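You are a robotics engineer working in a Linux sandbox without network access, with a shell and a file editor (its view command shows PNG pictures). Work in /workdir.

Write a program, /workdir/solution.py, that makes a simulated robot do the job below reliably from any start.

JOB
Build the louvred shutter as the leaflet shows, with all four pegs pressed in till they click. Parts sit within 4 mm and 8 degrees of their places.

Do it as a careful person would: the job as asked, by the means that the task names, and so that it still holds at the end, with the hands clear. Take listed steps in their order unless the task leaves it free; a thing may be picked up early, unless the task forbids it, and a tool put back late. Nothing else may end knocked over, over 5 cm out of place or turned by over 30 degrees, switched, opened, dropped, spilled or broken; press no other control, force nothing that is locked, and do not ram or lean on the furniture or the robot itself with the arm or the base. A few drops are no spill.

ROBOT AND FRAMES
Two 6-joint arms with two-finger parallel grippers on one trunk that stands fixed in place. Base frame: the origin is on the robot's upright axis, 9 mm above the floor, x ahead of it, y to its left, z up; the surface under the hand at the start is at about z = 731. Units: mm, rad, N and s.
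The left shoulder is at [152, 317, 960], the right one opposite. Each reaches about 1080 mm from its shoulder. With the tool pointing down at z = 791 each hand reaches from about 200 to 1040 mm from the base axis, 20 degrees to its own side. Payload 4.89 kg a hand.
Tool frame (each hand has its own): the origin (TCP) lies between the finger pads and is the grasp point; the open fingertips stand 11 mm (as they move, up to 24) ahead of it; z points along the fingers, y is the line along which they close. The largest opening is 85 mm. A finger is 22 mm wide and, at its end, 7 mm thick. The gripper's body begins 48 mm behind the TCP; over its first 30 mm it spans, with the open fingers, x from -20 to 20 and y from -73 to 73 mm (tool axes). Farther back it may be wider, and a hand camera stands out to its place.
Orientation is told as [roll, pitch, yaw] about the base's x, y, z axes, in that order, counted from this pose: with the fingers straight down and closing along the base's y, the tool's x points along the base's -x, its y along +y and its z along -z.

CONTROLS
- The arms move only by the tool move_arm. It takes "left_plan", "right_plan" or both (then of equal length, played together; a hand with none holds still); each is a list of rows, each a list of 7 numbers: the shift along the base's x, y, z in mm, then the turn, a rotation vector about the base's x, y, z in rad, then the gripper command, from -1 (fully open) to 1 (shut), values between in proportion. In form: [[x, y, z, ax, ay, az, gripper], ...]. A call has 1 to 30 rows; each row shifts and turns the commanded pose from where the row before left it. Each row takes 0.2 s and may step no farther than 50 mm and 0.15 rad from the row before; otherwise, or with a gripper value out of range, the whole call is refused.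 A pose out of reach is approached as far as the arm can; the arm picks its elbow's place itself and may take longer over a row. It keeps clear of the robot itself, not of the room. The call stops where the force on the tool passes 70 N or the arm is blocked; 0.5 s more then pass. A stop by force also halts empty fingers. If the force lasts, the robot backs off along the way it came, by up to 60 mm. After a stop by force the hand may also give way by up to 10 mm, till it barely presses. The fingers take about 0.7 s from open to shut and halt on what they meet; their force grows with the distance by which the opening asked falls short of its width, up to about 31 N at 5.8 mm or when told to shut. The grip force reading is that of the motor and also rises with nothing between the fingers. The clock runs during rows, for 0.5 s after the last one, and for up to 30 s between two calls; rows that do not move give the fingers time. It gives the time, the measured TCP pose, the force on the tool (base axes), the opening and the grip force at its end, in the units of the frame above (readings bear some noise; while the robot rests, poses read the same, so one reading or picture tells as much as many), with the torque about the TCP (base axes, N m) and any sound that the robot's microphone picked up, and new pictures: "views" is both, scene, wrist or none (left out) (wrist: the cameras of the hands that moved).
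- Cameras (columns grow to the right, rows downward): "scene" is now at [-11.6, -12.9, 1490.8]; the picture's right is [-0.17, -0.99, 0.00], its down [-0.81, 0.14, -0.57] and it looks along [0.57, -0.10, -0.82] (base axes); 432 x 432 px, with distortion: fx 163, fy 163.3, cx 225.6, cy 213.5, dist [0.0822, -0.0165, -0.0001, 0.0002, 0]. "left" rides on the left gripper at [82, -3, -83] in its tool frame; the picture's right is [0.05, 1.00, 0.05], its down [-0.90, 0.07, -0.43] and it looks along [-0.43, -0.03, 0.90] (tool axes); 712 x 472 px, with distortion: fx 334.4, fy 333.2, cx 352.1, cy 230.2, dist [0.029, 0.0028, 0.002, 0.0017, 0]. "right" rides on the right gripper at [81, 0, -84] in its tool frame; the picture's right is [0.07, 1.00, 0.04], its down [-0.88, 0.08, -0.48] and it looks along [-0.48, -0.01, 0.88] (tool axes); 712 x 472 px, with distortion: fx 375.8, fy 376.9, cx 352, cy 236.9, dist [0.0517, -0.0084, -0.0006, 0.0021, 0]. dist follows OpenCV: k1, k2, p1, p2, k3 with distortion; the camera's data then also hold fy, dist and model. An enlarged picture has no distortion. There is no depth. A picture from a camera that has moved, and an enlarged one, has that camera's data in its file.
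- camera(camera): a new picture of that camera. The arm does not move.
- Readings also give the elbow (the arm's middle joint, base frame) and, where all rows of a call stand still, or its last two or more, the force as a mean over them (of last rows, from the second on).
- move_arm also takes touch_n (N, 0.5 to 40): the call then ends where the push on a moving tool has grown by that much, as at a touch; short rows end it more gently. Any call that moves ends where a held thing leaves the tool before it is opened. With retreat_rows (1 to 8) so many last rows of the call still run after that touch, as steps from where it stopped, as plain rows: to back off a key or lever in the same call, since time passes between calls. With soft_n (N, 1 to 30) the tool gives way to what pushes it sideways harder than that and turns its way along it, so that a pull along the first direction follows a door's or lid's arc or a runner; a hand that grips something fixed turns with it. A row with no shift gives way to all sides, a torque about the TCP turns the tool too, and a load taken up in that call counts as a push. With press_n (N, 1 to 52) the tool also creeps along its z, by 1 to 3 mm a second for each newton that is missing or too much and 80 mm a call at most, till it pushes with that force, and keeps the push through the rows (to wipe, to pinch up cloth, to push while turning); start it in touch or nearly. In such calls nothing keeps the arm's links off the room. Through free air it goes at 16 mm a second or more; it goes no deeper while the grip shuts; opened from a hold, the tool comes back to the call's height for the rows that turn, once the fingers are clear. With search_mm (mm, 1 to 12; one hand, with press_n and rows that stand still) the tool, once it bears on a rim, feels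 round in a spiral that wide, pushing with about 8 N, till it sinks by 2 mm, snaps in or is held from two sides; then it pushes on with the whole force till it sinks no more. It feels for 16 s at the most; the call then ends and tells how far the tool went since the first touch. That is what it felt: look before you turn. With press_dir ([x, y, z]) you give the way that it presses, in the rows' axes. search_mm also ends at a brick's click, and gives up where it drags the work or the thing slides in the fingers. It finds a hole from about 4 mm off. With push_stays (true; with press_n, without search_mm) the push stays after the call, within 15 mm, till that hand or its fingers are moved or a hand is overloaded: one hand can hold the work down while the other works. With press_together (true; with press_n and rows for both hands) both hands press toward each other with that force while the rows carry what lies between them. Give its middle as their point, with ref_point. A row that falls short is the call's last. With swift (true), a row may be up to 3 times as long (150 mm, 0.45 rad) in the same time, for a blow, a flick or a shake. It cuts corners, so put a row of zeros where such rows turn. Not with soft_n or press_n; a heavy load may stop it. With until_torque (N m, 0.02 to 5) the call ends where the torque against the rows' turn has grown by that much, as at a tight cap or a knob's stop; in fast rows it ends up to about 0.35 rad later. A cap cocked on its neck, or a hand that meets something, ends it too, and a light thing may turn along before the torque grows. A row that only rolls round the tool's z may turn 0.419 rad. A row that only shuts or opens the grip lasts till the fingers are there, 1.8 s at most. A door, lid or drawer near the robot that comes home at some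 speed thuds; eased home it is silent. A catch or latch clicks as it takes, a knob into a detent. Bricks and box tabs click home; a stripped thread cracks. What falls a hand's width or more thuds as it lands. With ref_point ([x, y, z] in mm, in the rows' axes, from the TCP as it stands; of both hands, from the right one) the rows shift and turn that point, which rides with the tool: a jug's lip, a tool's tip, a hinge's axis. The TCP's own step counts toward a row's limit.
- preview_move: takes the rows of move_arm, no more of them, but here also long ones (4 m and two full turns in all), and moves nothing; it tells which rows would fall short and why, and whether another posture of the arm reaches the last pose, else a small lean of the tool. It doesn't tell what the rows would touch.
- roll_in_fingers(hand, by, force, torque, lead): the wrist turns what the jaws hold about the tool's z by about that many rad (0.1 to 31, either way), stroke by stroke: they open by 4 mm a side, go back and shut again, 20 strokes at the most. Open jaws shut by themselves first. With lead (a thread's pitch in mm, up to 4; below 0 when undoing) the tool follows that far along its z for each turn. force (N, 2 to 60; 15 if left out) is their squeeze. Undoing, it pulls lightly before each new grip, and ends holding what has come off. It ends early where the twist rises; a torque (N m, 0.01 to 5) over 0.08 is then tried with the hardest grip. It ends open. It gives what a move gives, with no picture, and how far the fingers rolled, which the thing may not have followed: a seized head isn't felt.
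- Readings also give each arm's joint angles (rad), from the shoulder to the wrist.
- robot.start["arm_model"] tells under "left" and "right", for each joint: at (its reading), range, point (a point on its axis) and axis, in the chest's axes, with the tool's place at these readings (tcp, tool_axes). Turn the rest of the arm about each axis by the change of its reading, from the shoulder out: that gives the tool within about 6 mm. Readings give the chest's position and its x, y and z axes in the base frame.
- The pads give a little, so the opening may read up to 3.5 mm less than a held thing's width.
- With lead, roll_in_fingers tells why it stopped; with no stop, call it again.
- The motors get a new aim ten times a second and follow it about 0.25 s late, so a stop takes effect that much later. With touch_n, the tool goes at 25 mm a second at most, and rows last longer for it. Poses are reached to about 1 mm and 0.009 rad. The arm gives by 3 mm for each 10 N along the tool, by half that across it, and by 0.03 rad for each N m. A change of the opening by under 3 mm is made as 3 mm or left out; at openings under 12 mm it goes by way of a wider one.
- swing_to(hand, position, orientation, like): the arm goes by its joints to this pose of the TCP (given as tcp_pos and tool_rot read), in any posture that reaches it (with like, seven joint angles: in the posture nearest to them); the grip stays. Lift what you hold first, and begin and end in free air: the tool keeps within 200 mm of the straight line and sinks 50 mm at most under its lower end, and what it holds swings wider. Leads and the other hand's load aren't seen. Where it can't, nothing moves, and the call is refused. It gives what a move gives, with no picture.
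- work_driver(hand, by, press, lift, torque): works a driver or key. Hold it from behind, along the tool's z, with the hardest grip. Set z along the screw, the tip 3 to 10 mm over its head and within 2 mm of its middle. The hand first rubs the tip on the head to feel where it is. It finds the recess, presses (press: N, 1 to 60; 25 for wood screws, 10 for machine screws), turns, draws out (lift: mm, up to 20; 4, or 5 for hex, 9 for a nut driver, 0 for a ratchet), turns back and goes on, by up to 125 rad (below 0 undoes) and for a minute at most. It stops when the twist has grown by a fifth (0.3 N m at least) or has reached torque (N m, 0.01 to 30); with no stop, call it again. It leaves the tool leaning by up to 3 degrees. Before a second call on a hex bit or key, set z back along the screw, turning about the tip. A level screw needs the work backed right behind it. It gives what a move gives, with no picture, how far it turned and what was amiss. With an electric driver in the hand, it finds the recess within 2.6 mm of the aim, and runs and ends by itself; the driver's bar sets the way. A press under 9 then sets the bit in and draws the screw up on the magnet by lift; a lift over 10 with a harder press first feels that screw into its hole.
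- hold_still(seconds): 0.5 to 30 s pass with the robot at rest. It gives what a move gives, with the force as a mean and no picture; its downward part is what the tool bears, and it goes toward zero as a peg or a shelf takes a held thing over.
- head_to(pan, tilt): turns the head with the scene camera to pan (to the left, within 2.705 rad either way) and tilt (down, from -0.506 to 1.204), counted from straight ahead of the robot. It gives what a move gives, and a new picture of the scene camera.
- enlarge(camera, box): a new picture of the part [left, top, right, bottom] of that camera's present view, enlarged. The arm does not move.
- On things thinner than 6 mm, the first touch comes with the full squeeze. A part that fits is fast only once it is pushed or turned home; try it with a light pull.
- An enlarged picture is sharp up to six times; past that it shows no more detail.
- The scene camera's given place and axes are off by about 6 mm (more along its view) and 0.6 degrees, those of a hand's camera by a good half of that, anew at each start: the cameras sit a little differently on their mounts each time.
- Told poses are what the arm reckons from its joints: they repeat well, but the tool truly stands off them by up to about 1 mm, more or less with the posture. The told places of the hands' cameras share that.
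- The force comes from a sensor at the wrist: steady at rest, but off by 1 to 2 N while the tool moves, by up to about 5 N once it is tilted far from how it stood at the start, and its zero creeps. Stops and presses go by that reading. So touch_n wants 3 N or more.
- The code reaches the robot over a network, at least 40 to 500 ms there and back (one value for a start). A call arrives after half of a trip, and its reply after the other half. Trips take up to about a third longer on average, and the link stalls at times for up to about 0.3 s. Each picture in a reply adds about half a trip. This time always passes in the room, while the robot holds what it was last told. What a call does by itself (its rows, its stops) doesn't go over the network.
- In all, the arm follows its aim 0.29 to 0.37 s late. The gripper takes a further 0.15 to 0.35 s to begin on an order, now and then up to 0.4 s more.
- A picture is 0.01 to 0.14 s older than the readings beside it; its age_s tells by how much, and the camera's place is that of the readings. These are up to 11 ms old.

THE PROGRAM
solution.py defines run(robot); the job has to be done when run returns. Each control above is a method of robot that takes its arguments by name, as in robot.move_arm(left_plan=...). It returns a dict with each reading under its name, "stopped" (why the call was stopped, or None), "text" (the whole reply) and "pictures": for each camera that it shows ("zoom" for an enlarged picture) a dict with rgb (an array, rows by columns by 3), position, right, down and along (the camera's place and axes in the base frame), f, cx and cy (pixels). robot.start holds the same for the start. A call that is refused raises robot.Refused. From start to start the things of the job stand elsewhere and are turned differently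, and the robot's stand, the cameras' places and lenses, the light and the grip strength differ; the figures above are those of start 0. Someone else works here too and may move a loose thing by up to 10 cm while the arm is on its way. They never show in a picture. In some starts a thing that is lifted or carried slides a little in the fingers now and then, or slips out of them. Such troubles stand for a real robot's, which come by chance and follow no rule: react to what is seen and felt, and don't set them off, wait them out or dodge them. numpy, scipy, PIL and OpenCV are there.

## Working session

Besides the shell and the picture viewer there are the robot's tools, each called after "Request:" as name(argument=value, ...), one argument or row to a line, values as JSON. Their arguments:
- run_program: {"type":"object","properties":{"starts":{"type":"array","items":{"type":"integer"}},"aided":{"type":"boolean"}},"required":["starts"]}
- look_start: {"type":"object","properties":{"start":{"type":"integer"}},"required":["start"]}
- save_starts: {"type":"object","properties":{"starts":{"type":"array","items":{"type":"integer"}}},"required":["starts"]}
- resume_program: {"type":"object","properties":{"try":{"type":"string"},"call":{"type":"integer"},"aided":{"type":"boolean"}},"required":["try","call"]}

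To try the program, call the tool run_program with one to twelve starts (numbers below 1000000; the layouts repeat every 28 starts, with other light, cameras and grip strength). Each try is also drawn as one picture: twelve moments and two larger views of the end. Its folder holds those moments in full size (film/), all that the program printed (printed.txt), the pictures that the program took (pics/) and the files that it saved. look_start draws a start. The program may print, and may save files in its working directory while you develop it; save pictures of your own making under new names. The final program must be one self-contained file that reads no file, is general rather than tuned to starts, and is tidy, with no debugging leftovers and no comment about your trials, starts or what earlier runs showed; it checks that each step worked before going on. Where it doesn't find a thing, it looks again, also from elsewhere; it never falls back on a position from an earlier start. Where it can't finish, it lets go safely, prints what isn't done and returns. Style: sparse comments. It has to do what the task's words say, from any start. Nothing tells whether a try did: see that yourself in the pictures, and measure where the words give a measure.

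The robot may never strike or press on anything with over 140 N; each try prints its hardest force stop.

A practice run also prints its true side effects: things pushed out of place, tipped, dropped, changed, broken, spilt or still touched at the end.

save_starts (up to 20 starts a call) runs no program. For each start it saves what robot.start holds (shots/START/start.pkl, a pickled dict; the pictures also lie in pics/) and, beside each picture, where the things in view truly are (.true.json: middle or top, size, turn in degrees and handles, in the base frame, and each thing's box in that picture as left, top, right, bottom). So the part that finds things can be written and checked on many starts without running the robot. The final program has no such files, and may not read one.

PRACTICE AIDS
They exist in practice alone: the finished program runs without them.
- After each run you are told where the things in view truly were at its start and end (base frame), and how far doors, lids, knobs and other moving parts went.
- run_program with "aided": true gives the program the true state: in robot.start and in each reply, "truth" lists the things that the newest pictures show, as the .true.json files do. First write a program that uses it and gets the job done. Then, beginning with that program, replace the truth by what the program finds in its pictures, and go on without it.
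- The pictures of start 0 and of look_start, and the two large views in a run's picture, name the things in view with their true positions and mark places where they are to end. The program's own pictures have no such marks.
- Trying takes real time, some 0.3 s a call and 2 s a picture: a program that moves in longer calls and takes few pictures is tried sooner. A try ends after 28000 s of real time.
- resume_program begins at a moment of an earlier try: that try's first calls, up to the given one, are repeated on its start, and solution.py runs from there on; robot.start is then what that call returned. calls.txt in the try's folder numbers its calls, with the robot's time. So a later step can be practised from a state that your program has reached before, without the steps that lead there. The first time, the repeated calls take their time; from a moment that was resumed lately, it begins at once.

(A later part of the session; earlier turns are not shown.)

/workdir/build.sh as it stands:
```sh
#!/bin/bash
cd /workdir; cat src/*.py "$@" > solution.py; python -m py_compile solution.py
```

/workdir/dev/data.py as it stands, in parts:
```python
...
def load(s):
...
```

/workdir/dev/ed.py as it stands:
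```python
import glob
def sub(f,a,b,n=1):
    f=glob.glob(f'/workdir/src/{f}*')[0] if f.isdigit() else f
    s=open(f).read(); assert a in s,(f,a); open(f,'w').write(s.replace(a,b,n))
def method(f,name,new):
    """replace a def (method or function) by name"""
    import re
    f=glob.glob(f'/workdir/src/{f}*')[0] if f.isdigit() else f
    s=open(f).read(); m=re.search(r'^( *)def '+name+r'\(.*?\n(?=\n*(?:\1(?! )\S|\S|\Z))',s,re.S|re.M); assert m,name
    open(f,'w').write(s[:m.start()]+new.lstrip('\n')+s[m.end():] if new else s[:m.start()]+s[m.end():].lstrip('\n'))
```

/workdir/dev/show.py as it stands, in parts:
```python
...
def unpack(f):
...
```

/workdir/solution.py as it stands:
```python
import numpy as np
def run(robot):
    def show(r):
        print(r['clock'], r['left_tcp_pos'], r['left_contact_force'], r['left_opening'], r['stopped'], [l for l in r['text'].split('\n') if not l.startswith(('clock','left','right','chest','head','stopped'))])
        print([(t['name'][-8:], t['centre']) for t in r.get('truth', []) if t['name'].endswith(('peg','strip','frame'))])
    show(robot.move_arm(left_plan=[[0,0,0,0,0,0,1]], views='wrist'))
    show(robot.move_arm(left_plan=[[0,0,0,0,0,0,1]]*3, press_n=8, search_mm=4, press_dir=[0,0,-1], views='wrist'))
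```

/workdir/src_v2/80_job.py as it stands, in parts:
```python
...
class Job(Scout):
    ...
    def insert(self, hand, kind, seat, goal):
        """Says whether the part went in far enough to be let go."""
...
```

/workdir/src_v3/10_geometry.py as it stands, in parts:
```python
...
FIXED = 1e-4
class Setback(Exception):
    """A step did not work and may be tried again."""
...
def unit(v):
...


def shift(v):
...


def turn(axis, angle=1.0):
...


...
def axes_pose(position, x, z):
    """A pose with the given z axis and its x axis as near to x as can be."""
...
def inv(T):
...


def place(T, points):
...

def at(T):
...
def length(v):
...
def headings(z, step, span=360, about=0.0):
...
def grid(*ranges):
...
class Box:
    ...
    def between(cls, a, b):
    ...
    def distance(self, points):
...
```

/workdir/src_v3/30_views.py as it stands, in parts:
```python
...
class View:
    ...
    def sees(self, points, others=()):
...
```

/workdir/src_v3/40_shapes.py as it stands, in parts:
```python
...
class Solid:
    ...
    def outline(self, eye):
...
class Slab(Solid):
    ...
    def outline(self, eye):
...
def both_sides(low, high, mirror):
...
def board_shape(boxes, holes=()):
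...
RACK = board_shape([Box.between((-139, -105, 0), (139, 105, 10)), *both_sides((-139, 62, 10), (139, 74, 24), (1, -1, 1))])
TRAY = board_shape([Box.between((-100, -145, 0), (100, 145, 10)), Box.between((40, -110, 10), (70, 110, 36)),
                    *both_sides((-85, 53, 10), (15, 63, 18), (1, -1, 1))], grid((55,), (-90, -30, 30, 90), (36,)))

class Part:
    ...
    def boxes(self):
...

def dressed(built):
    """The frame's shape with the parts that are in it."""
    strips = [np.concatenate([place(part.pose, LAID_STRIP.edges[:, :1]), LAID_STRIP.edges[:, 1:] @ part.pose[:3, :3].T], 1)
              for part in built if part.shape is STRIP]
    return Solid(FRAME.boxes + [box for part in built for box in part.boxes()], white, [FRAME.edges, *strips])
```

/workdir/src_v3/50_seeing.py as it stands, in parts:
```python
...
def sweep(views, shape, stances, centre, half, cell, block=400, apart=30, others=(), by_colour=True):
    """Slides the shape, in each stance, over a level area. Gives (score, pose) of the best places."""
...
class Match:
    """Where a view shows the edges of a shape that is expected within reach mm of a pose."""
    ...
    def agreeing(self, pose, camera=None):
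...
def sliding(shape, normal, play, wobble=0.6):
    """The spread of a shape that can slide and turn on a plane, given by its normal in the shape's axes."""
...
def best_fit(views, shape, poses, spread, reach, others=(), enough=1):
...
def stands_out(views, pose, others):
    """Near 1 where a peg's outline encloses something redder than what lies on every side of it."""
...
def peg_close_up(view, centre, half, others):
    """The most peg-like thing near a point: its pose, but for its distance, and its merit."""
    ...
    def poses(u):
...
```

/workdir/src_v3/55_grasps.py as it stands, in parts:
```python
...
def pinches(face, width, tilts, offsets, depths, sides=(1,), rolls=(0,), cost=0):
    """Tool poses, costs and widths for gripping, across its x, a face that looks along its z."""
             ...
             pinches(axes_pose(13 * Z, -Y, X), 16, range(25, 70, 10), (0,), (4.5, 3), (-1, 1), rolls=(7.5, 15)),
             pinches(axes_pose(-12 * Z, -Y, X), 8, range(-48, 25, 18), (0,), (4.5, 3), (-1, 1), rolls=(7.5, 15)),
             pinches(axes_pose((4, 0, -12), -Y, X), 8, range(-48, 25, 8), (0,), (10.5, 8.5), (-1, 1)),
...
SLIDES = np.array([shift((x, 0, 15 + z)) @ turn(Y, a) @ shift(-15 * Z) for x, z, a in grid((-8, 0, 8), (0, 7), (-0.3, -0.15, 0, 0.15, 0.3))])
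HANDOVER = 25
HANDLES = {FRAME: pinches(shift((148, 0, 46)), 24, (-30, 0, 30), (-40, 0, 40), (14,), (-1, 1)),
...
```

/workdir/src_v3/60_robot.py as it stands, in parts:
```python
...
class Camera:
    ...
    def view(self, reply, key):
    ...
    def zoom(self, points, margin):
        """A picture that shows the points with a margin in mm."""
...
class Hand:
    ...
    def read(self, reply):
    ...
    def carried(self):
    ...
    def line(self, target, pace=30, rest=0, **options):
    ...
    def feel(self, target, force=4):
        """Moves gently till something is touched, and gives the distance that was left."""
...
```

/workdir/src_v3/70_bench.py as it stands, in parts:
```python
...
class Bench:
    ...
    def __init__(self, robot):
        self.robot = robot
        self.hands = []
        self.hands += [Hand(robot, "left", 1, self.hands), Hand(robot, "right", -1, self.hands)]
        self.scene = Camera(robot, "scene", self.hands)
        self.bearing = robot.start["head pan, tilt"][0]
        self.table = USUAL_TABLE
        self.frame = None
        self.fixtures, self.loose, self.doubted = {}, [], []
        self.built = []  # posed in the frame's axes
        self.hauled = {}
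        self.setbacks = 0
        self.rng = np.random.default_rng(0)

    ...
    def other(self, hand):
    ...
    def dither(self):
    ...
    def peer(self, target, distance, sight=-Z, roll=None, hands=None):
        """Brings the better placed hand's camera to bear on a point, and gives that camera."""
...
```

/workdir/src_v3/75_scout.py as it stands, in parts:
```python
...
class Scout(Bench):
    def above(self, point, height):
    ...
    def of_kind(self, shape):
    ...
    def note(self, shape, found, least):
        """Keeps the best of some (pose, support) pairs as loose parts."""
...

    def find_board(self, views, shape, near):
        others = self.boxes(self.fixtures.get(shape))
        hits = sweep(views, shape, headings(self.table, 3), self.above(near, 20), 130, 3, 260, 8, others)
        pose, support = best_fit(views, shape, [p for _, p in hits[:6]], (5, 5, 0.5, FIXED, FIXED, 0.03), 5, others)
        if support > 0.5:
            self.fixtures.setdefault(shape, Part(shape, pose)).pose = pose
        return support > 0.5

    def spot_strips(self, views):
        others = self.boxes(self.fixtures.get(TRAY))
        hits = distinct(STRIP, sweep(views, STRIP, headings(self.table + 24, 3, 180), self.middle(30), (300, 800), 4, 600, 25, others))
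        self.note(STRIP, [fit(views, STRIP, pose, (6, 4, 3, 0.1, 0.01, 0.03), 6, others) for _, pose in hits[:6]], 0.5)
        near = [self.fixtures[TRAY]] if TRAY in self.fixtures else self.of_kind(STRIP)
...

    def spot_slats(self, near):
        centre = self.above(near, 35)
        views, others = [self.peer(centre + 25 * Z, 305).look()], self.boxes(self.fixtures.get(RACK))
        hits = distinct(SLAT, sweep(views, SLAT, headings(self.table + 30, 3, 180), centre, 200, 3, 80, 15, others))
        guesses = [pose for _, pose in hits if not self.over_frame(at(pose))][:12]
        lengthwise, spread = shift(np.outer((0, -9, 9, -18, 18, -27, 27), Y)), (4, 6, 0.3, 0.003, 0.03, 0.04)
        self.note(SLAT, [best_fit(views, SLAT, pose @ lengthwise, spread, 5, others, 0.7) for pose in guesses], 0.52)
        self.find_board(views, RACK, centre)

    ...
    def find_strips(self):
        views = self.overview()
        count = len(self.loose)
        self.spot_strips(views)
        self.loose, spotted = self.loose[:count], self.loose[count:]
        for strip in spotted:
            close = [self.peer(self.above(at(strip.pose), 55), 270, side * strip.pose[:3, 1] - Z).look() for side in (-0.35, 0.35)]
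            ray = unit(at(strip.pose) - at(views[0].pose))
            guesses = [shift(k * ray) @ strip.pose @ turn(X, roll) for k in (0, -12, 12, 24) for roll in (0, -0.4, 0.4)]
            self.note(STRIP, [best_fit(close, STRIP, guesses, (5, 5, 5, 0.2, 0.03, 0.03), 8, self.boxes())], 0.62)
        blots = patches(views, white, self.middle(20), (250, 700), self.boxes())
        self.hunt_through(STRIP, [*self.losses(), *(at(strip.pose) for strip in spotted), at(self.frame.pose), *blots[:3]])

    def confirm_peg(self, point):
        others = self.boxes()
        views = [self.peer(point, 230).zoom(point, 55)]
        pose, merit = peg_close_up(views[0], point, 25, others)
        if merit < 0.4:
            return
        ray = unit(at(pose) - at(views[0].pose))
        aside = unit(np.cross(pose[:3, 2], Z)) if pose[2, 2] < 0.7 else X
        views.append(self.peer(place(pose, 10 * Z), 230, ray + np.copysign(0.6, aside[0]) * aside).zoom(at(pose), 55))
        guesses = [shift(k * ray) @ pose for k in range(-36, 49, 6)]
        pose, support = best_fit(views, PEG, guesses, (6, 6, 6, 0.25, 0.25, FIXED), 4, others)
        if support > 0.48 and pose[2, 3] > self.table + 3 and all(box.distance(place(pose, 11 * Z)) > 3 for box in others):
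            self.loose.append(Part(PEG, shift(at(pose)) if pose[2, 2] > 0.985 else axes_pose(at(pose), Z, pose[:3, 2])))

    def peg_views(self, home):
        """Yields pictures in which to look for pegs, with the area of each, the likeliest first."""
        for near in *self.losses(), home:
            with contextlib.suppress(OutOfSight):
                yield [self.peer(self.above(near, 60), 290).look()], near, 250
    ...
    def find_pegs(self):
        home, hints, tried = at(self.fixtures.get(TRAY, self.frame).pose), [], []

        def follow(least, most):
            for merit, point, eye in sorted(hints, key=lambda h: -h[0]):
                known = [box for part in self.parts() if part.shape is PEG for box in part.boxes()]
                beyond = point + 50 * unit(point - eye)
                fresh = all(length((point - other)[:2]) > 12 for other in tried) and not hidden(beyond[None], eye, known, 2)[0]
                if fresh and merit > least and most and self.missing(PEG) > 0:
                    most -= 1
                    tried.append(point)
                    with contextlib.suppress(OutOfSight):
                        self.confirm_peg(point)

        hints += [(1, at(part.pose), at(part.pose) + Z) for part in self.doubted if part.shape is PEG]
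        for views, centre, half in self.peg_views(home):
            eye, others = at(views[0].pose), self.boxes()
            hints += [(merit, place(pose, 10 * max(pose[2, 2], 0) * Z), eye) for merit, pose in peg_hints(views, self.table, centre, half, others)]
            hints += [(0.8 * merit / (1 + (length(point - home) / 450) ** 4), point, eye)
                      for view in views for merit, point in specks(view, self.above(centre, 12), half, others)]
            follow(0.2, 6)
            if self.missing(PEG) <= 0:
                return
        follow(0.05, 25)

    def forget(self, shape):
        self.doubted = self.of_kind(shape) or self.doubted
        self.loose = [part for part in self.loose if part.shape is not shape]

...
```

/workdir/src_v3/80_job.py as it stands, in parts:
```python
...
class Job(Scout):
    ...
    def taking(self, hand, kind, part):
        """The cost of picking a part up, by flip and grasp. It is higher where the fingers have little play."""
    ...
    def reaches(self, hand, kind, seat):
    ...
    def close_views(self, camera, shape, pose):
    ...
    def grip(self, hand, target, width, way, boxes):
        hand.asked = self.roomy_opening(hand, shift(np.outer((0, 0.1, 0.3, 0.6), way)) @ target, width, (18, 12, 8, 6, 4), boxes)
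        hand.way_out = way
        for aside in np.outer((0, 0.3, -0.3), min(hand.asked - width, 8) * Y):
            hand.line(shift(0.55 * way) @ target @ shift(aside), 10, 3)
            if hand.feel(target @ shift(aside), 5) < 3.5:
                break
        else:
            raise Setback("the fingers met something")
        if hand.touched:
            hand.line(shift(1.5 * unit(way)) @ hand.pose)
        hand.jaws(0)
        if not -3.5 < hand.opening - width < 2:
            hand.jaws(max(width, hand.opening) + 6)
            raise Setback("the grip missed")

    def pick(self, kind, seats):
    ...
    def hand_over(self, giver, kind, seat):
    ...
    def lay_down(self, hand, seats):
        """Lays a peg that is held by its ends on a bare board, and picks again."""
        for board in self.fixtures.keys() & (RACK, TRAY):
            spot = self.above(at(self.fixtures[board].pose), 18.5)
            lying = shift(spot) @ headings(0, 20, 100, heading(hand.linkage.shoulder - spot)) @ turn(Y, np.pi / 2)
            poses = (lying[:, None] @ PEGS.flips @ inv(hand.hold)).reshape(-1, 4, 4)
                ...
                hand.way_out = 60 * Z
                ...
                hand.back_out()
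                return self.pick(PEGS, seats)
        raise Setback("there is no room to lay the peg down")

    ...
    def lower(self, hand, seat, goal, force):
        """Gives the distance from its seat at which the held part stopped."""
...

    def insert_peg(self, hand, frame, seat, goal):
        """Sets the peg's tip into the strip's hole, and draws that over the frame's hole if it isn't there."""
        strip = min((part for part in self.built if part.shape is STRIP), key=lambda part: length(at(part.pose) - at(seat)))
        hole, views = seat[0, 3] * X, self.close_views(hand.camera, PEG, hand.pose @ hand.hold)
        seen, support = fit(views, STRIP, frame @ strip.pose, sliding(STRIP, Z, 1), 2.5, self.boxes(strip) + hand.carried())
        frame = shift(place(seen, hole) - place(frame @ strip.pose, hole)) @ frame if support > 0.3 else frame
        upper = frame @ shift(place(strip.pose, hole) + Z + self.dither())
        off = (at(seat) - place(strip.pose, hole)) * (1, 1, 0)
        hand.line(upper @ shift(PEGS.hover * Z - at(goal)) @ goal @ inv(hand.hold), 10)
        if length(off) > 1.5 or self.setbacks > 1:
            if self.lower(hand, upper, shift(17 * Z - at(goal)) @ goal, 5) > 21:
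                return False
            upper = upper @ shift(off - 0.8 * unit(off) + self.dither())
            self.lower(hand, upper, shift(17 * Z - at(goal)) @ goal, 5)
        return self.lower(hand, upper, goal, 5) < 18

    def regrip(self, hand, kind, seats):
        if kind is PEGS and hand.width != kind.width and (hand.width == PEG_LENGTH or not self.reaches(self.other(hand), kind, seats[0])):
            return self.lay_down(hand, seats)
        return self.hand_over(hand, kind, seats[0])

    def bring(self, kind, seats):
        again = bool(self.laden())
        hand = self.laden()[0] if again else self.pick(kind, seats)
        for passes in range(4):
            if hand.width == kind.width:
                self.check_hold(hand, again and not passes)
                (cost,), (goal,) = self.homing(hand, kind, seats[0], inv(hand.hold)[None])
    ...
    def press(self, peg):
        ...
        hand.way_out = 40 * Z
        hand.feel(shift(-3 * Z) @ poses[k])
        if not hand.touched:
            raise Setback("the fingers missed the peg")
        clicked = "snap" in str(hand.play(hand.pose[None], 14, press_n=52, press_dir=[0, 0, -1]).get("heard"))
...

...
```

```bash
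cd /workdir
cat > /tmp/e.py <<'E'
import sys; sys.path.insert(0,'dev')
from ed import *
sub('40','''TRAY = board_shape([Box.between((-100, -145, 0), (100, 145, 10)), Box.between((40, -110, 10), (70, 110, 36)),
                    *both_sides((-85, 53, 10), (15, 63, 18), (1, -1, 1))], grid((55,), (-90, -30, 30, 90), (36,)))''',
'''TRAY_HOLES = grid((55,), (-90, -30, 30, 90), (36,))
TRAY = board_shape([Box.between((-100, -145, 0), (100, 145, 10)), Box.between((40, -110, 10), (70, 110, 36)),
                    *both_sides((-85, 53, 10), (15, 63, 18), (1, -1, 1))], TRAY_HOLES)''')
sub('55','''             pinches(axes_pose(-12 * Z, -Y, X), 8,''','''             pinches(axes_pose(12 * Z, -Y, X), 16, range(-45, 31, 15), (0, -8), (5, 3), (-1, 1), rolls=(0, 7.5), cost=10),
             pinches(axes_pose(-19 * Z, Y, -Z), 8, range(-40, 41, 20), (0,), (14, 11)),
             pinches(axes_pose(-12 * Z, -Y, X), 8,''')
sub('55','''HANDOVER = 25''','''PROBES = np.sqrt(np.arange(14))[:, None] * turn(Z, 2.4 * np.arange(14))[:, :3, 0]
HANDOVER = 25''')
method('75','find_board','''
    def find_board(self, views, shape, near):
        known = self.fixtures.get(shape)
        others, spread = self.boxes(known), (5, 5, 0.5, FIXED, FIXED, 0.03)
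        hits = sweep(views, shape, headings(self.table, 3), self.above(near, 20), 130, 3, 260, 8, others)
        pose, support = best_fit(views, shape, [p for _, p in hits[:6]] + ([known.pose] if known else []), spread, 5, others)
        if support > 0.3 and shape is RACK:
            pose, support = best_fit(views, shape, pose @ shift(np.outer(range(-45, 46, 9), X)), spread, 5, others)
        if support > 0.5:
            self.fixtures.setdefault(shape, Part(shape, pose)).pose = pose
        return support > 0.5
''')
sub('75','''    def spot_slats(self, near):''','''    def check_tray(self, views):
        """Notes just where the tray is and which pegs stand in it, since the fingers pass close to them."""
        if TRAY in self.fixtures and self.find_board(views, TRAY, at(self.fixtures[TRAY].pose)):
            self.forget(PEG)
            stands = self.fixtures[TRAY].pose @ shift(TRAY_HOLES - 5 * Z)
            self.note(PEG, [fit(views, PEG, pose, (1.5, 1.5, 1, 0.01, 0.01, FIXED), 3, self.boxes()) for pose in stands], 0.55)

    def spot_slats(self, near):''')
sub('75','''(5, 5, 5, 0.2, 0.03, 0.03), 8, self.boxes())], 0.62)
''','''(5, 5, 5, 0.2, 0.03, 0.03), 8, self.boxes())], 0.62)
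            self.check_tray(close)
''')
method('75','confirm_peg','''
    def confirm_peg(self, point):
        others = self.boxes()
        views = [self.peer(point, 230).zoom(point, 55)]
        pose, merit = peg_close_up(views[0], point, 25, others)
        if merit < 0.4:
            return
        ray, lying = unit(at(pose) - at(views[0].pose)), pose[2, 2] < 0.7
        aside = unit(np.cross(pose[:3, 2], Z)) if lying else X
        views.append(self.peer(head(pose), 230, ray + np.copysign(0.6, aside[0]) * aside).zoom(at(pose), 55))
        stances = [pose, shift(head(pose)) @ DOWN @ shift(-head(np.eye(4)))]
        guesses = [shift(k * ray) @ stance for stance in stances for k in range(-36, 49, 6)]
        pose, support = best_fit(views, PEG, guesses, (6, 6, 6, 0.25, 0.25, FIXED), 4, others)
        if support > 0.48 and pose[2, 3] > self.table + 5 and all(box.distance(head(pose)) > 3 for box in others) \\
                and np.mean([view.sees(place(pose, KNOB.hull), others) for view in views]) > 0.4:
            upright = abs(pose[2, 2]) > 0.985
            self.loose.append(Part(PEG, axes_pose(at(pose), X, pose[:3, 2] * Z) if upright else axes_pose(at(pose), Z, pose[:3, 2])))
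''')
sub('75','''hints += [(1, at(part.pose), at(part.pose) + Z) for part in self.doubted if part.shape is PEG]''','''hints += [(1, head(part.pose), head(part.pose) + Z) for part in self.doubted.get(PEG, ())]''')
sub('75','''(merit, place(pose, 10 * max(pose[2, 2], 0) * Z), eye)''','''(merit, head(pose), eye)''')
sub('75','''self.doubted = self.of_kind(shape) or self.doubted''','''self.doubted[shape] = self.of_kind(shape) or self.doubted.get(shape, ())''')
sub('70','''self.fixtures, self.loose, self.doubted = {}, [], []''','''self.fixtures, self.loose, self.doubted = {}, [], {}''')
sub('40','''def dressed(built):''','''def head(peg):
    return place(peg, 11 * Z)


def dressed(built):''')
sub('80','''            if hand.feel(target @ shift(aside), 5) < 3.5:''','''            if hand.feel(target @ shift(aside), 5) < (1.8 if width == STRIPS.width else 3.5) or not hand.touched:''')
sub('80','''hand.line(shift(1.5 * unit(way)) @ hand.pose)''','''hand.line(shift(Z) @ hand.pose)''')
sub('80','''                return self.pick(PEGS, seats)
        raise Setback("there is no room to lay the peg down")''','''                return self.pick(PEGS, seats)
        return None''')
sub('80','''"""Lays a peg that is held by its ends on a bare board, and picks again."""''','''"""Lays a badly held peg on a bare board and picks again. Gives the hand that then has it, or None."""''')
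method('80','regrip','''
    def regrip(self, hand, kind, seats):
        """A peg that is handed over goes from head to stem or from stem to head; where that won't do, it is laid down."""
        if kind is not PEGS:
            lay = False
        elif hand.width == kind.width:
            lay = self.reaches(hand, kind, seats[0])
        else:
            lay = hand.width == PEG_LENGTH or not self.reaches(self.other(hand), kind, seats[0])
        return (lay and self.lay_down(hand, seats)) or self.hand_over(hand, kind, seats[0])
''')
method('80','insert_peg','''
    def insert_peg(self, hand, frame, seat, goal):
        """Feels with the peg's tip for the strip's hole, and draws that over the frame's hole if it isn't there."""
        strip = min((part for part in self.built if part.shape is STRIP), key=lambda part: length(at(part.pose) - at(seat)))
        hole, views = seat[0, 3] * X, self.close_views(hand.camera, PEG, hand.pose @ hand.hold)
        seen, support = fit(views, STRIP, frame @ strip.pose, sliding(STRIP, Z, 1), 2.5, self.boxes(strip) + hand.carried())
        frame = shift(place(seen, hole) - place(frame @ strip.pose, hole)) @ frame if support > 0.3 else frame
        clear, entered = shift(np.outer((28, 17), Z) - at(goal)) @ goal
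        for probe in PROBES:
            upper = frame @ shift(place(strip.pose, hole) + Z + probe)
            hand.line(upper @ clear @ inv(hand.hold), 10)
            if self.lower(hand, upper, entered, 4) < 21:
                break
            hand.line(upper @ clear @ inv(hand.hold), 10)
        else:
            return False
        off = (at(seat) - place(strip.pose, hole)) * (1, 1, 0)
        upper = upper @ shift((off - 0.8 * unit(off)) * (length(off) > 1.5))
        for probe in PROBES[::4]:
            self.lower(hand, upper @ shift(0.6 * probe), entered, 5)
            if self.lower(hand, upper @ shift(0.6 * probe), goal, 5) < 18:
                return True
        return False
''')
sub('80','''        hand.feel(shift(-3 * Z) @ poses[k])
        if not hand.touched:
            raise Setback("the fingers missed the peg")''','''        if hand.feel(shift(-3 * Z) @ poses[k]) > 24 or not hand.touched:
            raise Setback("the peg's head is not where it should be")''')
E
python /tmp/e.py; grep -n "def axes_pose" -A10 src/10_geometry.py; grep -n "def unit" -A3 src/10_geometry.py; grep -h "feel left" runs/018*/log.txt | awk '/load \[ *-?(9[5-9]|10[0-4])\.[0-9]* +-?9[2-9]/' | sed 's/.*load//' | tr -d '[]' | awk '{print int($3)}' | sort -n | uniq -c | tr '\n' ';'
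```

```text
52:def axes_pose(position, x, z):
53-    """A pose with the given z axis and its x axis as near to x as can be."""
54-    z = unit(z)
55-    y = unit(np.cross(z, x))
56-    T = shift(position)
57-    T[:3, :3] = np.stack([np.cross(y, z), y, z], 1)
58-    return T
59-
60-
61-def inv(T):
62-    return np.linalg.inv(T)
29:def unit(v):
30-    v = np.asarray(v, float)
31-    return v / np.maximum(np.linalg.norm(v, axis=-1, keepdims=True), 1e-9)
32-
      4 57;      5 58;      2 60;     15 61;      6 62;      4 63;      7 64;      1 65;      3 66;      5 72;
```

```bash
cd /workdir && export OMP_NUM_THREADS=1 OPENBLAS_NUM_THREADS=1; cat > /tmp/e.py <<'E'
import sys; sys.path.insert(0,'dev')
from ed import *
sub('80','''        upper = upper @ shift((off - 0.8 * unit(off)) * (length(off) > 1.5))
        for probe in PROBES[::4]:
            self.lower(hand, upper @ shift(0.6 * probe), entered, 5)
            if self.lower(hand, upper @ shift(0.6 * probe), goal, 5) < 18:
                return True
        return False
''','''        if length(off) > 1.5 or self.setbacks > 1:
            upper = upper @ shift(off - 0.8 * unit(off) + self.dither())
            self.lower(hand, upper, entered, 5)
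        return self.lower(hand, upper, goal, 5) < 18
''')
E
python /tmp/e.py; cat > dev/t16.py <<'E'
"""check_tray / find_board on dumped views; upside-down pegs"""
import sys; sys.path.insert(0,'/workdir/dev')
from show import *
import time
def job(d):
    j=Job.__new__(Job); j.table=d['table']; j.frame=[p for p in d['parts'] if p.shape is FRAME][0]; j.built=d['built']; j.doubted={}
    j.fixtures={p.shape:p for p in d['parts'] if p.shape in(RACK,TRAY,LEAFLET)}
    j.loose=[p for p in d['parts'][:len(d['parts'])-len(d['built'])] if p.shape in(SLAT,STRIP,PEG)]
    return j
def tray(f):
    d=unpack(f); j=job(d); j.loose.append(Part(STRIP,d['P']))
    if TRAY not in j.fixtures: return print(f,'no tray')
    t=time.time(); old=j.fixtures[TRAY].pose; j.check_tray(d['views']); new=j.fixtures[TRAY].pose
    tr=[np.array(x['centre']) for x in d['truth'] if x['name']=='peg board']
    pegs=[x['centre'] for x in d['truth'] if x['name'].endswith(' peg') and x['centre'][2]>j.table+25]
    sup=[fit(d['views'],PEG,p,(1.5,1.5,1,.01,.01,FIXED),3,j.boxes(*j.of_kind(PEG)))[1] for p in new@shift(TRAY_HOLES-5*Z)]
    print(f[9:22],(at(old)-tr[0])[:2].round(1),(at(new)-tr[0])[:2].round(1),len(j.of_kind(PEG)),len(pegs),np.array(sup),f'{time.time()-t:.0f}s',flush=True)
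def peg(f):
    d=unpack(f); pose=d['pose']; views=d['views']; ray=unit(at(pose)-at(views[0].pose)); pose=shift(36*ray)@pose
    P,s=best_fit(views,PEG,[shift(k*ray)@shift(head(pose))@DOWN@shift(-11*Z) for k in range(-36,49,6)],(6,6,6,.25,.25,FIXED),4,d['others'])
    vis=np.mean([v.sees(place(d['P'],KNOB.hull),d['others']) for v in views])
    if s>d['sup']-.15 or vis<.8: print(f[5:],f"{d['sup']:.2f} flipped {s:.2f} vis {vis:.2f} zz {d['P'][2,2]:.1f}",flush=True)
if __name__=='__main__':
    from multiprocessing import Pool
    for f in('runs/018_start334/f279_find_board.pkl','runs/018_start334/f257_stray.pkl'):
        d=unpack(f); j=job(d); r=j.fixtures.pop(RACK); print(j.find_board(d['views'][-3:][:1],RACK,at(r.pose)),RACK in j.fixtures and at(j.fixtures[RACK].pose),[x['centre'] for x in d['truth'] if x['name']=='slat board'])
    P=Pool(2); P.map(tray,[sorted(glob.glob(r+'/f*find_strips.pkl'))[1] for r in sorted(glob.glob('runs/018*'))],1)
    P.map(peg,sorted(glob.glob('runs/018*/f*confirm_peg.pkl')),1)
E
timeout 570 python dev/t16.py
```

```text
True [809.46 323.15 740.89] [[810.0, 322.0, 755.0]]
True [844.91 303.92 740.85] [[846.0, 303.0, 755.0]]
start311/f230 [-2.1  0. ] [-0.8  0.5] 2 2 [0.07 0.92 0.96 0.01] 1s
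start318/f367 [1.1 0.3] [0.5 0.3] 2 2 [0.22 0.87 0.92 0.  ] 1s
start320/f327 [ 0.2 -0.9] [ 0.5 -0.2] 2 2 [0.08 0.96 0.94 0.06] 1s
start325/f240 [0.3 0.1] [ 0.2 -0.5] 1 2 [0.05 0.97 0.17 0.05] 1s
start327/f231 [ 0.4 -0.2] [0.1 0.2] 1 2 [0.12 0.99 0.15 0.11] 1s
start330/f238 [ 1.9 -0.2] [0.7 0.4] 2 2 [0.06 0.92 0.95 0.09] 1s
start333/f253 [0.3 0.4] [0.8 0.4] 2 2 [0.15 0.97 0.97 0.  ] 1s
start334/f337 [-1.8 -0.7] [-0.8 -0.2] 1 2 [0.1  0.99 0.18 0.15] 1smultiprocessing.pool.RemoteTraceback: 
"""
Traceback (most recent call last):
  File "/workdir/dev/t16.py", line 17, in tray
    print(f[9:22],(at(old)-tr[0])[:2].round(1),(at(new)-tr[0])[:2].round(1),len(j.of_kind(PEG)),len(pegs),np.array(sup),f'{time.time()-t:.0f}s',flush=True)
                           ~~^^^
IndexError: list index out of range
"""

The above exception was the direct cause of the following exception:

Traceback (most recent call last):
  File "/workdir/dev/t16.py", line 27, in <module>
    P=Pool(2); P.map(tray,[sorted(glob.glob(r+'/f*find_strips.pkl'))[1] for r in sorted(glob.glob('runs/018*'))],1)
               ~~~~~^^^^^^^^^^^^^^^^^^^^^^^^^^^^^^^^^^^^^^^^^^^^^^^^^^^^^^^^^^^^^^^^^^^^^^^^^^^^^^^^^^^^^^^^^^^^^^^
IndexError: list index out of range
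```

```bash
cd /workdir && export OMP_NUM_THREADS=1; python dev/show.py v/a.png 0.8 runs/018_start334/f341_pick.pkl $(ls runs/018_start325/f24[1-9]_pick.pkl | head -1)
```

```text
(no output)
```

View /workdir/v/a.png

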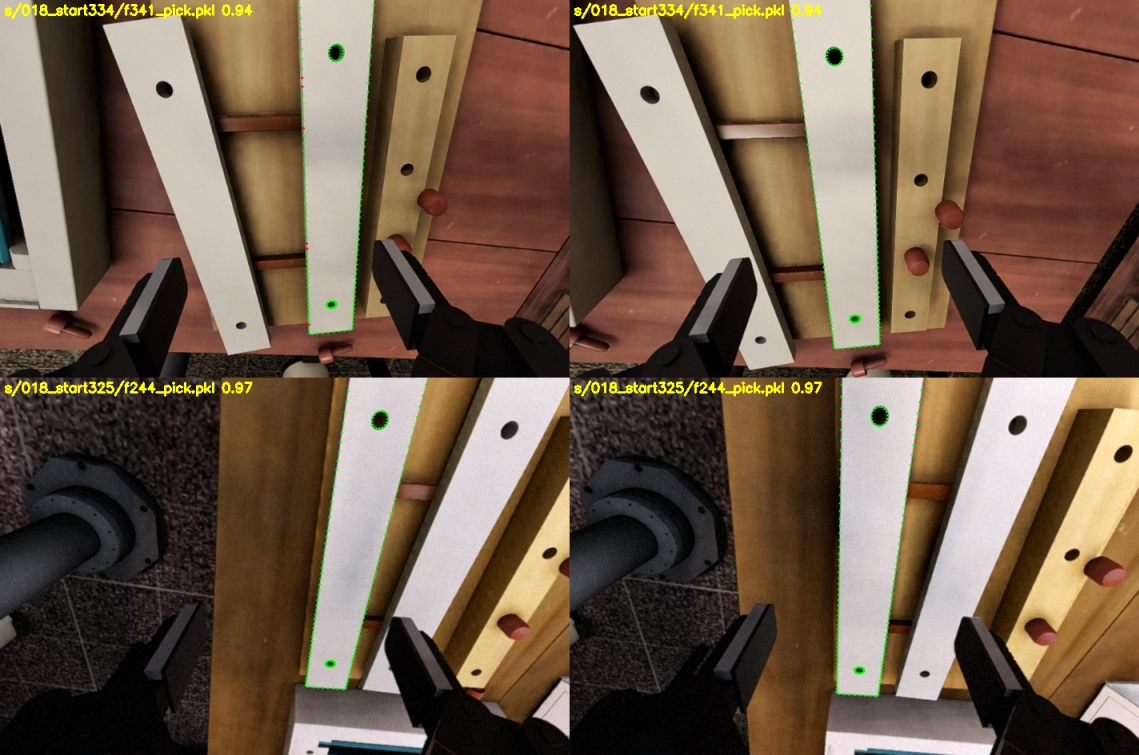

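```bash
cd /workdir && export OMP_NUM_THREADS=1 OPENBLAS_NUM_THREADS=1; cat > /tmp/e.py <<'E'
import sys; sys.path.insert(0,'dev')
from ed import *
sub('40','''TRAY_HOLES = grid((55,), (-90, -30, 30, 90), (36,))
''','')
sub('40','TRAY_HOLES)','grid((55,), (-90, -30, 30, 90), (36,)))')
method('75','check_tray','''
    def check_tray(self, views):
        """Notes just where the tray is and where pegs stand on it, since the fingers pass close to them."""
        if TRAY in self.fixtures and self.find_board(views, TRAY, at(self.fixtures[TRAY].pose)):
            self.forget(PEG)
            centre, others = self.above(at(self.fixtures[TRAY].pose), 43), self.boxes()
            hits = sweep(views, KNOB, [shift(self.above(0 * X, 31))], centre, 130, 1.5, 260, 10, others)
            self.note(PEG, [fit(views, KNOB, pose, (2, 2, 1, 0.01, 0.01, FIXED), 3, others) for _, pose in hits[:10]], 0.65)
''')
s=open('dev/t16.py').read()
a=s.index('def tray'); b=s.index('def peg')
s=s[:a]+'''def tray(r):
    f=sorted(glob.glob(r+'/f*find_strips.pkl'))[1:2]
    if not f: return
    f=f[0]; d=unpack(f); j=job(d); j.loose.append(Part(STRIP,d['P']))
    if TRAY not in j.fixtures: return print(f,'no tray')
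    sups=[]; n=j.note; j.note=lambda sh,fo,l:(sups.extend(s for _,s in fo),n(sh,fo,l)); j.check_tray(d['views'])
    out=[]
    for p in j.of_kind(STRIP):
        keep=j.loose; j.loose=[q for q in keep if q.shape is PEG or q is p]
        c=np.array([j.taking(h,STRIPS,p) for h in j.hands]); out.append(f'{np.isfinite(c).sum()} c{c.min():.1f}'); j.loose=keep
    print(f[5:22],len(j.of_kind(PEG)),np.sort(sups)[::-1][:4],out,flush=True)
'''+s[b:]
s=s.replace('''j=Job.__new__(Job);''','''r=type('R',(),dict(start=pickle.load(open('shots/0/start.pkl','rb')),Refused=KeyError))(); j=Job(r);''')
a=s.index("    for f in('runs"); s=s[:a]+'''    P=Pool(2)
    if 't' in sys.argv[1]: P.map(tray,sorted(glob.glob('runs/01[78]*')),1)
    if 'p' in sys.argv[1]: P.map(peg,sorted(glob.glob('runs/018*/f*confirm_peg.pkl')),1)
'''
open('dev/t16.py','w').write(s)
E
python /tmp/e.py; timeout 570 python dev/t16.py tp
```

```text
017_start1/f209_f 2 [0.95 0.92 0.27 0.25] ['229 c0.4', '288 c0.5']
017_start0/f212_f 2 [0.96 0.95 0.25 0.24] ['282 c0.1', '548 c0.1']
017_start13/f219_ 1 [0.95 0.51 0.27 0.23] ['338 c0.2', '389 c0.2']
017_start14/f208_ 2 [0.95 0.94 0.24 0.23] ['280 c1.9', '364 c0.3']
017_start15/f266_ 2 [0.96 0.95 0.27 0.25] ['544 c0.1', '370 c0.6']
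017_start16/f223_ 2 [0.95 0.78 0.23 0.22] ['554 c0.2', '532 c0.2']
017_start18/f354_ 2 [0.97 0.97 0.25 0.23] ['276 c0.1', '269 c0.1']
017_start24/f298_ 2 [0.95 0.86 0.26 0.22] ['318 c2.8', '287 c0.2']
017_start4/f214_f 2 [0.95 0.92 0.26 0.23] ['319 c0.6', '308 c0.1']
017_start6/f210_f 2 [0.95 0.69 0.31 0.28] ['404 c0.2', '428 c0.2']
017_start65/f249_ 1 [0.9  0.62 0.27 0.26] ['501 c0.3', '487 c0.2']
017_start8/f213_f 2 [0.88 0.75 0.4  0.28] ['488 c0.2', '277 c0.1']
018_start311/f230 2 [0.96 0.96 0.28 0.26] ['540 c0.1', '548 c0.2']
018_start315/f224 2 [0.95 0.95 0.38 0.25] ['384 c0.2', '372 c0.3']
018_start318/f367 2 [0.9  0.89 0.25 0.25] ['374 c0.2', '237 c0.2']
018_start319/f226 2 [0.97 0.94 0.28 0.27] ['400 c0.3', '295 c0.2']
018_start320/f327 2 [0.91 0.88 0.29 0.27] ['391 c0.2', '287 c0.3']
018_start325/f240 2 [0.94 0.78 0.24 0.22] ['542 c0.1', '538 c0.1']
018_start327/f231 2 [0.98 0.66 0.26 0.24] ['596 c0.2', '408 c1.3']
018_start328/f271 2 [0.93 0.74 0.44 0.34] ['387 c0.3', '438 c0.2']
018_start329/f280 2 [0.95 0.7  0.31 0.3 ] ['165 c0.3', '144 c0.4']
018_start330/f238 2 [0.94 0.94 0.33 0.23] ['178 c0.9', '602 c0.1']
018_start333/f253 2 [0.96 0.96 0.47 0.38] ['428 c0.2', '219 c1.0']
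018_start334/f337 2 [0.98 0.66 0.23 0.21] ['528 c0.1', '377 c2.8']
018_start318/f1008_confirm_peg.pkl 0.53 flipped 0.47 vis 0.42 zz 1.0
018_start318/f1038_confirm_peg.pkl 0.35 flipped 0.41 vis 0.58 zz -0.1
018_start318/f1147_confirm_peg.pkl 0.90 flipped 0.40 vis 0.33 zz -0.1
018_start318/f1159_confirm_peg.pkl 0.30 flipped 0.44 vis 0.75 zz 1.0
018_start318/f1218_confirm_peg.pkl 0.56 flipped 0.51 vis 0.42 zz 1.0
018_start318/f1259_confirm_peg.pkl 0.64 flipped 0.58 vis 0.67 zz 1.0
018_start318/f1271_confirm_peg.pkl 0.27 flipped 0.23 vis 1.00 zz 0.1
018_start318/f1371_confirm_peg.pkl 0.55 flipped 0.38 vis 0.50 zz 1.0
018_start318/f1355_confirm_peg.pkl 0.40 flipped 0.39 vis 0.42 zz -0.0
018_start318/f1375_confirm_peg.pkl 0.60 flipped 0.45 vis 0.67 zz -0.1
018_start318/f1379_confirm_peg.pkl 0.77 flipped 0.30 vis 0.33 zz 0.0
018_start318/f1397_confirm_peg.pkl 0.44 flipped 0.54 vis 0.38 zz 1.0
018_start318/f1502_confirm_peg.pkl 0.36 flipped 0.45 vis 0.38 zz -0.0
018_start318/f1601_confirm_peg.pkl 0.70 flipped 0.24 vis 0.75 zz 0.3
018_start318/f1524_confirm_peg.pkl 0.73 flipped 0.61 vis 0.54 zz -0.1
018_start318/f1613_confirm_peg.pkl 0.61 flipped 0.56 vis 0.58 zz 1.0
018_start318/f1617_confirm_peg.pkl 0.39 flipped 0.46 vis 0.67 zz -0.1
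018_start318/f1639_confirm_peg.pkl 0.38 flipped 0.51 vis 1.00 zz 1.0
018_start318/f1643_confirm_peg.pkl 0.43 flipped 0.34 vis 1.00 zz 0.3
018_start318/f1682_confirm_peg.pkl 0.25 flipped 0.14 vis 0.62 zz -0.2
018_start318/f1669_confirm_peg.pkl 0.39 flipped 0.35 vis 0.50 zz -0.0
018_start318/f1740_confirm_peg.pkl 0.65 flipped 0.46 vis 0.58 zz 1.0
018_start318/f1732_confirm_peg.pkl 0.37 flipped 0.27 vis 0.75 zz -0.0
018_start318/f1758_confirm_peg.pkl 0.63 flipped 0.29 vis 0.12 zz -0.1
018_start318/f1782_confirm_peg.pkl 0.49 flipped 0.31 vis 0.75 zz -0.0
018_start318/f1888_confirm_peg.pkl 0.40 flipped 0.38 vis 0.42 zz -0.1
018_start318/f1894_confirm_peg.pkl 0.37 flipped 0.37 vis 0.42 zz -0.2
018_start318/f1898_confirm_peg.pkl 0.60 flipped 0.41 vis 0.67 zz -0.1
018_start318/f1902_confirm_peg.pkl 0.56 flipped 0.47 vis 0.75 zz -0.2
018_start318/f1910_confirm_peg.pkl 0.48 flipped 0.52 vis 0.50 zz 1.0
018_start318/f1915_confirm_peg.pkl 0.32 flipped 0.32 vis 0.75 zz 0.2
018_start318/f416_confirm_peg.pkl 0.94 flipped 0.70 vis 0.75 zz 1.0
018_start318/f420_confirm_peg.pkl 0.92 flipped 0.72 vis 0.67 zz 1.0
018_start318/f460_confirm_peg.pkl 0.69 flipped 0.72 vis 1.00 zz 1.0
018_start318/f528_confirm_peg.pkl 0.89 flipped 0.56 vis 0.67 zz 0.1
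018_start318/f550_confirm_peg.pkl 0.43 flipped 0.64 vis 0.75 zz 0.1
018_start318/f562_confirm_peg.pkl 0.37 flipped 0.28 vis 1.00 zz -0.1
018_start318/f683_confirm_peg.pkl 0.65 flipped 0.56 vis 0.25 zz 1.0
018_start318/f691_confirm_peg.pkl 0.35 flipped 0.08 vis 0.21 zz -0.1
018_start318/f717_confirm_peg.pkl 0.10 flipped 0.17 vis 0.75 zz -0.0
018_start318/f695_confirm_peg.pkl 0.77 flipped 0.68 vis 0.67 zz 0.0
018_start318/f725_confirm_peg.pkl 0.67 flipped 0.55 vis 0.42 zz -0.0
018_start318/f819_confirm_peg.pkl 0.38 flipped 0.43 vis 0.54 zz -0.1
018_start318/f823_confirm_peg.pkl 0.98 flipped 0.78 vis 0.67 zz 1.0
018_start318/f899_confirm_peg.pkl 0.64 flipped 0.32 vis 0.42 zz -0.1
018_start318/f909_confirm_peg.pkl 0.97 flipped 0.90 vis 0.38 zz -0.0
018_start319/f274_confirm_peg.pkl 0.95 flipped 0.70 vis 0.67 zz 1.0
018_start319/f278_confirm_peg.pkl 0.98 flipped 0.75 vis 0.75 zz 1.0
018_start319/f286_confirm_peg.pkl 0.46 flipped 0.63 vis 0.75 zz -0.2
018_start325/f295_confirm_peg.pkl 0.91 flipped 0.77 vis 0.92 zz 1.0
018_start327/f279_confirm_peg.pkl 0.96 flipped 0.73 vis 0.75 zz 1.0
018_start327/f283_confirm_peg.pkl 0.90 flipped 0.77 vis 1.00 zz 1.0
018_start328/f374_confirm_peg.pkl 0.85 flipped 0.71 vis 1.00 zz 1.0
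018_start329/f326_confirm_peg.pkl 0.89 flipped 0.68 vis 0.67 zz 1.0
018_start330/f290_confirm_peg.pkl 0.98 flipped 0.79 vis 0.75 zz 1.0
018_start334/f417_confirm_peg.pkl 0.89 flipped 0.73 vis 0.67 zz 1.0
018_start334/f421_confirm_peg.pkl 0.87 flipped 0.78 vis 1.00 zz 1.0
```

```bash
cd /workdir && export OMP_NUM_THREADS=1 OPENBLAS_NUM_THREADS=1; cat > dev/t17.py <<'E'
"""features of confirm_peg on dumped views"""
import sys; sys.path.insert(0,'/workdir/dev')
from show import *
def peg(f):
    d=unpack(f); pose=d['pose']; views=d['views']; o=d['others']; ray=unit(at(pose)-at(views[0].pose)); pose=shift(36*ray)@pose
    P,s=d['P'],d['sup']; s2=0
    if P[2,2]>.7:
        Q,s2=best_fit(views,PEG,[shift(k*ray+head(P))@DOWN@shift(-11*Z) for k in (-6,0,6)],(4,4,4,.02,.02,FIXED),4,o)
        if s2>s: P,s,s2=Q,s2,s
    tr=[length(np.array(x['centre'])-at(P)) for x in d['truth'] if x['name'].endswith(' peg')]
    ok=bool(tr) and min(tr)<5
    if s<.4 or P[2,3]<d['table']+3 or any(b.distance(head(P))<=3 for b in o): return ('rej',f,ok) if ok else None
    ms=[Match(v,PEG,P,1.2,o) for v in views]; mk=[Match(v,KNOB,P,1.2,o) for v in views]
    vis=[m.sought/len(KNOB.outline(place(inv(P),at(m.view.pose)))) for m in mk]
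    each=[m.agreeing(P).sum()/max(m.sought,1) for m in ms]
    return (ok,f[5:-16],round(s,2),round(s2,2),'vis',np.array(vis),'each',np.array(each),'red',np.array([stands_out([v],P,o) for v in views]),f"z{P[2,3]-d['table']:.0f} zz{P[2,2]:.2f}")
if __name__=='__main__':
    from multiprocessing import Pool
    R=[r for r in Pool(2).map(peg,sorted(glob.glob('runs/01[678]*/f*confirm_peg.pkl')),4) if r]
    T=[r for r in R if r[0] is True or r[0] is np.True_]; print(len(T))
    for r in sorted(T,key=lambda r:r[2])[:7]+sorted(T,key=lambda r:r[5].min())[:3]+sorted(T,key=lambda r:r[9].mean())[:4]+sorted(T,key=lambda r:r[2]-r[3])[:3]: print(*r)
    print()
    for r in R:
        if not (r[0] is True or r[0] is np.True_): print(*r)
E
timeout 570 python dev/t17.py
```

```text
101
True 017_start14/f1051 0.55 0 vis [1. 1.] each [0.63 0.49] red [0.41 0.19] z6 zz0.14
True 017_start1/f271 0.64 0 vis [1. 1.] each [0.79 0.48] red [0.4  0.29] z5 zz0.18
True 017_start14/f872 0.69 0 vis [1. 1.] each [0.73 0.66] red [0.48 0.09] z9 zz-0.01
True 017_start14/f424 0.7 0 vis [1. 1.] each [0.78 0.6 ] red [0.4  0.02] z8 zz-0.00
True 018_start318/f460 0.71 0.69 vis [0.82 0.58] each [0.93 0.5 ] red [1.   0.62] z24 zz-1.00
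True 017_start6/f260 0.76 0 vis [1. 1.] each [0.69 0.8 ] red [0.94 0.6 ] z12 zz-0.21
True 017_start14/f766 0.79 0 vis [1. 1.] each [0.76 0.77] red [0.4  0.43] z8 zz-0.00
True 018_start318/f460 0.71 0.69 vis [0.82 0.58] each [0.93 0.5 ] red [1.   0.62] z24 zz-1.00
True 017_start0/f257 0.96 0.77 vis [0.7 0.6] each [0.99 0.89] red [0.53 0.51] z30 zz1.00
True 018_start334/f417 0.89 0.69 vis [0.62 0.6 ] each [0.91 0.83] red [0.74 0.44] z30 zz1.00
True 017_start14/f424 0.7 0 vis [1. 1.] each [0.78 0.6 ] red [0.4  0.02] z8 zz-0.00
True 017_start1/f429 0.8 0 vis [1. 1.] each [0.89 0.73] red [0.5 0. ] z8 zz-0.02
True 018_start311/f572 0.91 0 vis [1. 1.] each [0.93 0.88] red [0.26 0.25] z8 zz0.00
True 018_start311/f516 0.9 0 vis [1. 1.] each [0.9 0.9] red [0.22 0.33] z8 zz0.01
True 018_start318/f460 0.71 0.69 vis [0.82 0.58] each [0.93 0.5 ] red [1.   0.62] z24 zz-1.00
True 017_start65/f295 0.87 0.82 vis [0.94 0.98] each [0.99 0.77] red [0.57 0.29] z29 zz1.00
True 018_start334/f421 0.87 0.78 vis [1.   0.93] each [0.94 0.81] red [0.76 0.23] z31 zz1.00

False 018_start318/f1147 0.9 0 vis [0. 0.] each [0. 0.] red [0. 0.] z5 zz-0.06
False 018_start318/f1524 0.73 0 vis [0.21 0.36] each [0.59 0.4 ] red [0. 0.] z6 zz-0.05
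False 018_start318/f1639 0.43 0.38 vis [1. 1.] each [0.34 0.45] red [0.  0.1] z64 zz-1.00
False 018_start318/f1643 0.43 0 vis [1. 1.] each [0.49 0.36] red [0.01 0.13] z44 zz0.28
False 018_start318/f1758 0.63 0 vis [0.36 0.  ] each [0.65 0.  ] red [0. 0.] z26 zz-0.05
False 018_start318/f1782 0.49 0 vis [0.82 0.85] each [0.2  0.01] red [0.61 0.  ] z23 zz-0.03
False 018_start318/f725 0.67 0 vis [0.28 0.33] each [0.7  0.55] red [0. 0.] z9 zz-0.03
False 018_start318/f909 0.97 0 vis [0.18 0.18] each [0.96 0.96] red [0. 0.] z3 zz-0.01
```

```bash
cd /workdir && export OMP_NUM_THREADS=1 OPENBLAS_NUM_THREADS=1; cat > /tmp/e.py <<'E'
import sys; sys.path.insert(0,'dev')
from ed import *
method('75','confirm_peg','''
    def could_be_peg(self, views, pose, others):
        seen = [Match(view, KNOB, pose, 1, others).sought / max(Match(view, KNOB, pose, 1).sought, 1) for view in views]
        return np.mean(seen) > 0.45 and place(pose, PEG.hull)[:, 2].min() > self.table - 4.5 and all(box.distance(head(pose)) > 3 for box in others)

    def confirm_peg(self, point):
        others = self.boxes()
        views = [self.peer(point, 230).zoom(point, 55)]
        pose, merit = peg_close_up(views[0], point, 25, others)
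        if merit < 0.4:
            return
        ray, lying = unit(at(pose) - at(views[0].pose)), pose[2, 2] < 0.7
        aside = unit(np.cross(pose[:3, 2], Z)) if lying else X
        views.append(self.peer(head(pose), 230, ray + np.copysign(0.6, aside[0]) * aside).zoom(at(pose), 55))
        on_its_head = shift(head(pose) + head(np.eye(4))) @ DOWN
        found = [best_fit(views, PEG, shift(np.outer(range(-36, 49, 6), ray)) @ stance, (6, 6, 6, tilt, tilt, FIXED), 4, others)
                 for stance, tilt in [(pose, 0.25), (on_its_head, 0.02)][:2 - lying]]
        for pose, support in sorted(found, key=lambda f: -f[1]):
            if support > 0.5 and self.could_be_peg(views, pose, others):
                across, axis = (X, pose[2, 2] * Z) if abs(pose[2, 2]) > 0.985 else (Z, pose[:3, 2])
                self.loose.append(Part(PEG, axes_pose(at(pose), across, axis)))
                return
''')
E
python /tmp/e.py; ./build.sh dev/debug.py; (timeout 500 python dev/mock.py 3 > /tmp/m3.txt 2>&1 & timeout 500 python dev/mock.py 10 > /tmp/m10.txt 2>&1; wait); tail -3 /tmp/m3.txt /tmp/m10.txt; grep -E "SETBACK|Error|DONE 1[0-4]|plan_pick.*w(16|8|38)|plan_hand" /tmp/mock/3/log.txt /tmp/mock/10/log.txt | cut -c1-180
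```

```text
/tmp/mock/3/log.txt:[268 421s r72] fill DONE 10
/tmp/mock/3/log.txt:[291 448s r104] plan_pick left [652.4 530.9 769.6] grasp 10 [ 0.   0.  31.3] w16 tilt 0 cam [-1.  0.  0.]
/tmp/mock/3/log.txt:[319 485s r106] fill DONE 11
/tmp/mock/3/log.txt:[319 485s r119] plan_pick left [646.7 471.  769.5] grasp 10 [ 0.   0.  31.3] w16 tilt 0 cam [-1.  0.  0.]
/tmp/mock/3/log.txt:[346 518s r121] fill DONE 12
/tmp/mock/3/log.txt:[346 518s r129] plan_pick right [ 837.8 -270.2  745.4] grasp 48 [18.4  0.  26.4] w16 tilt 56 cam [0.3 0.5 0.8]
/tmp/mock/3/log.txt:[375 565s r131] fill DONE 13
/tmp/mock/3/log.txt:[375 565s r134] plan_pick right [ 982.7 -148.5  744.7] grasp 278 [ 22.1   0.  -20.1] w8 tilt 25 cam [-0.3 -0.8 -0.4]
/tmp/mock/3/log.txt:[383 577s r142] plan_handover [ 650.  -250.   868.1] r[-42.2 -61.7 -73.3] (np.int64(3), np.int64(6))
/tmp/mock/3/log.txt:[413 631s r145] fill DONE 14
/tmp/mock/10/log.txt:[268 408s r52] fill DONE 10
/tmp/mock/10/log.txt:[291 435s r79] plan_pick right [ 898.1 -401.8  770.7] grasp 12 [ 2.1  0.  32.8] w16 tilt 10 cam [-1.  -0.3 -0.2]
/tmp/mock/10/log.txt:[318 474s r80] fill DONE 11
/tmp/mock/10/log.txt:[318 474s r90] plan_pick right [ 992.4 -489.7  748. ] grasp 280 [ 19.8   0.  -16.5] w8 tilt 17 cam [-0.9 -0.3 -0.3]
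/tmp/mock/10/log.txt:[326 487s r98] plan_handover [650.  250.  870.1] r[-65.3 -37.6 -93.1] (np.int64(8), np.int64(14))
/tmp/mock/10/log.txt:[356 538s r101] fill DONE 12
/tmp/mock/10/log.txt:[356 538s r108] plan_pick right [ 838.1 -408.9  770.7] grasp 10 [ 0.   0.  31.3] w16 tilt 0 cam [ 0. -1.  0.]
/tmp/mock/10/log.txt:[385 583s r110] fill DONE 13
/tmp/mock/10/log.txt:[385 583s r112] plan_pick right [ 836.4 -471.2  747.5] grasp 24 [22.2  0.  18.1] w16 tilt 24 cam [-0.9  0.3  0.4]
/tmp/mock/10/log.txt:[412 622s r114] fill DONE 14tail: option used in invalid context -- 3
```

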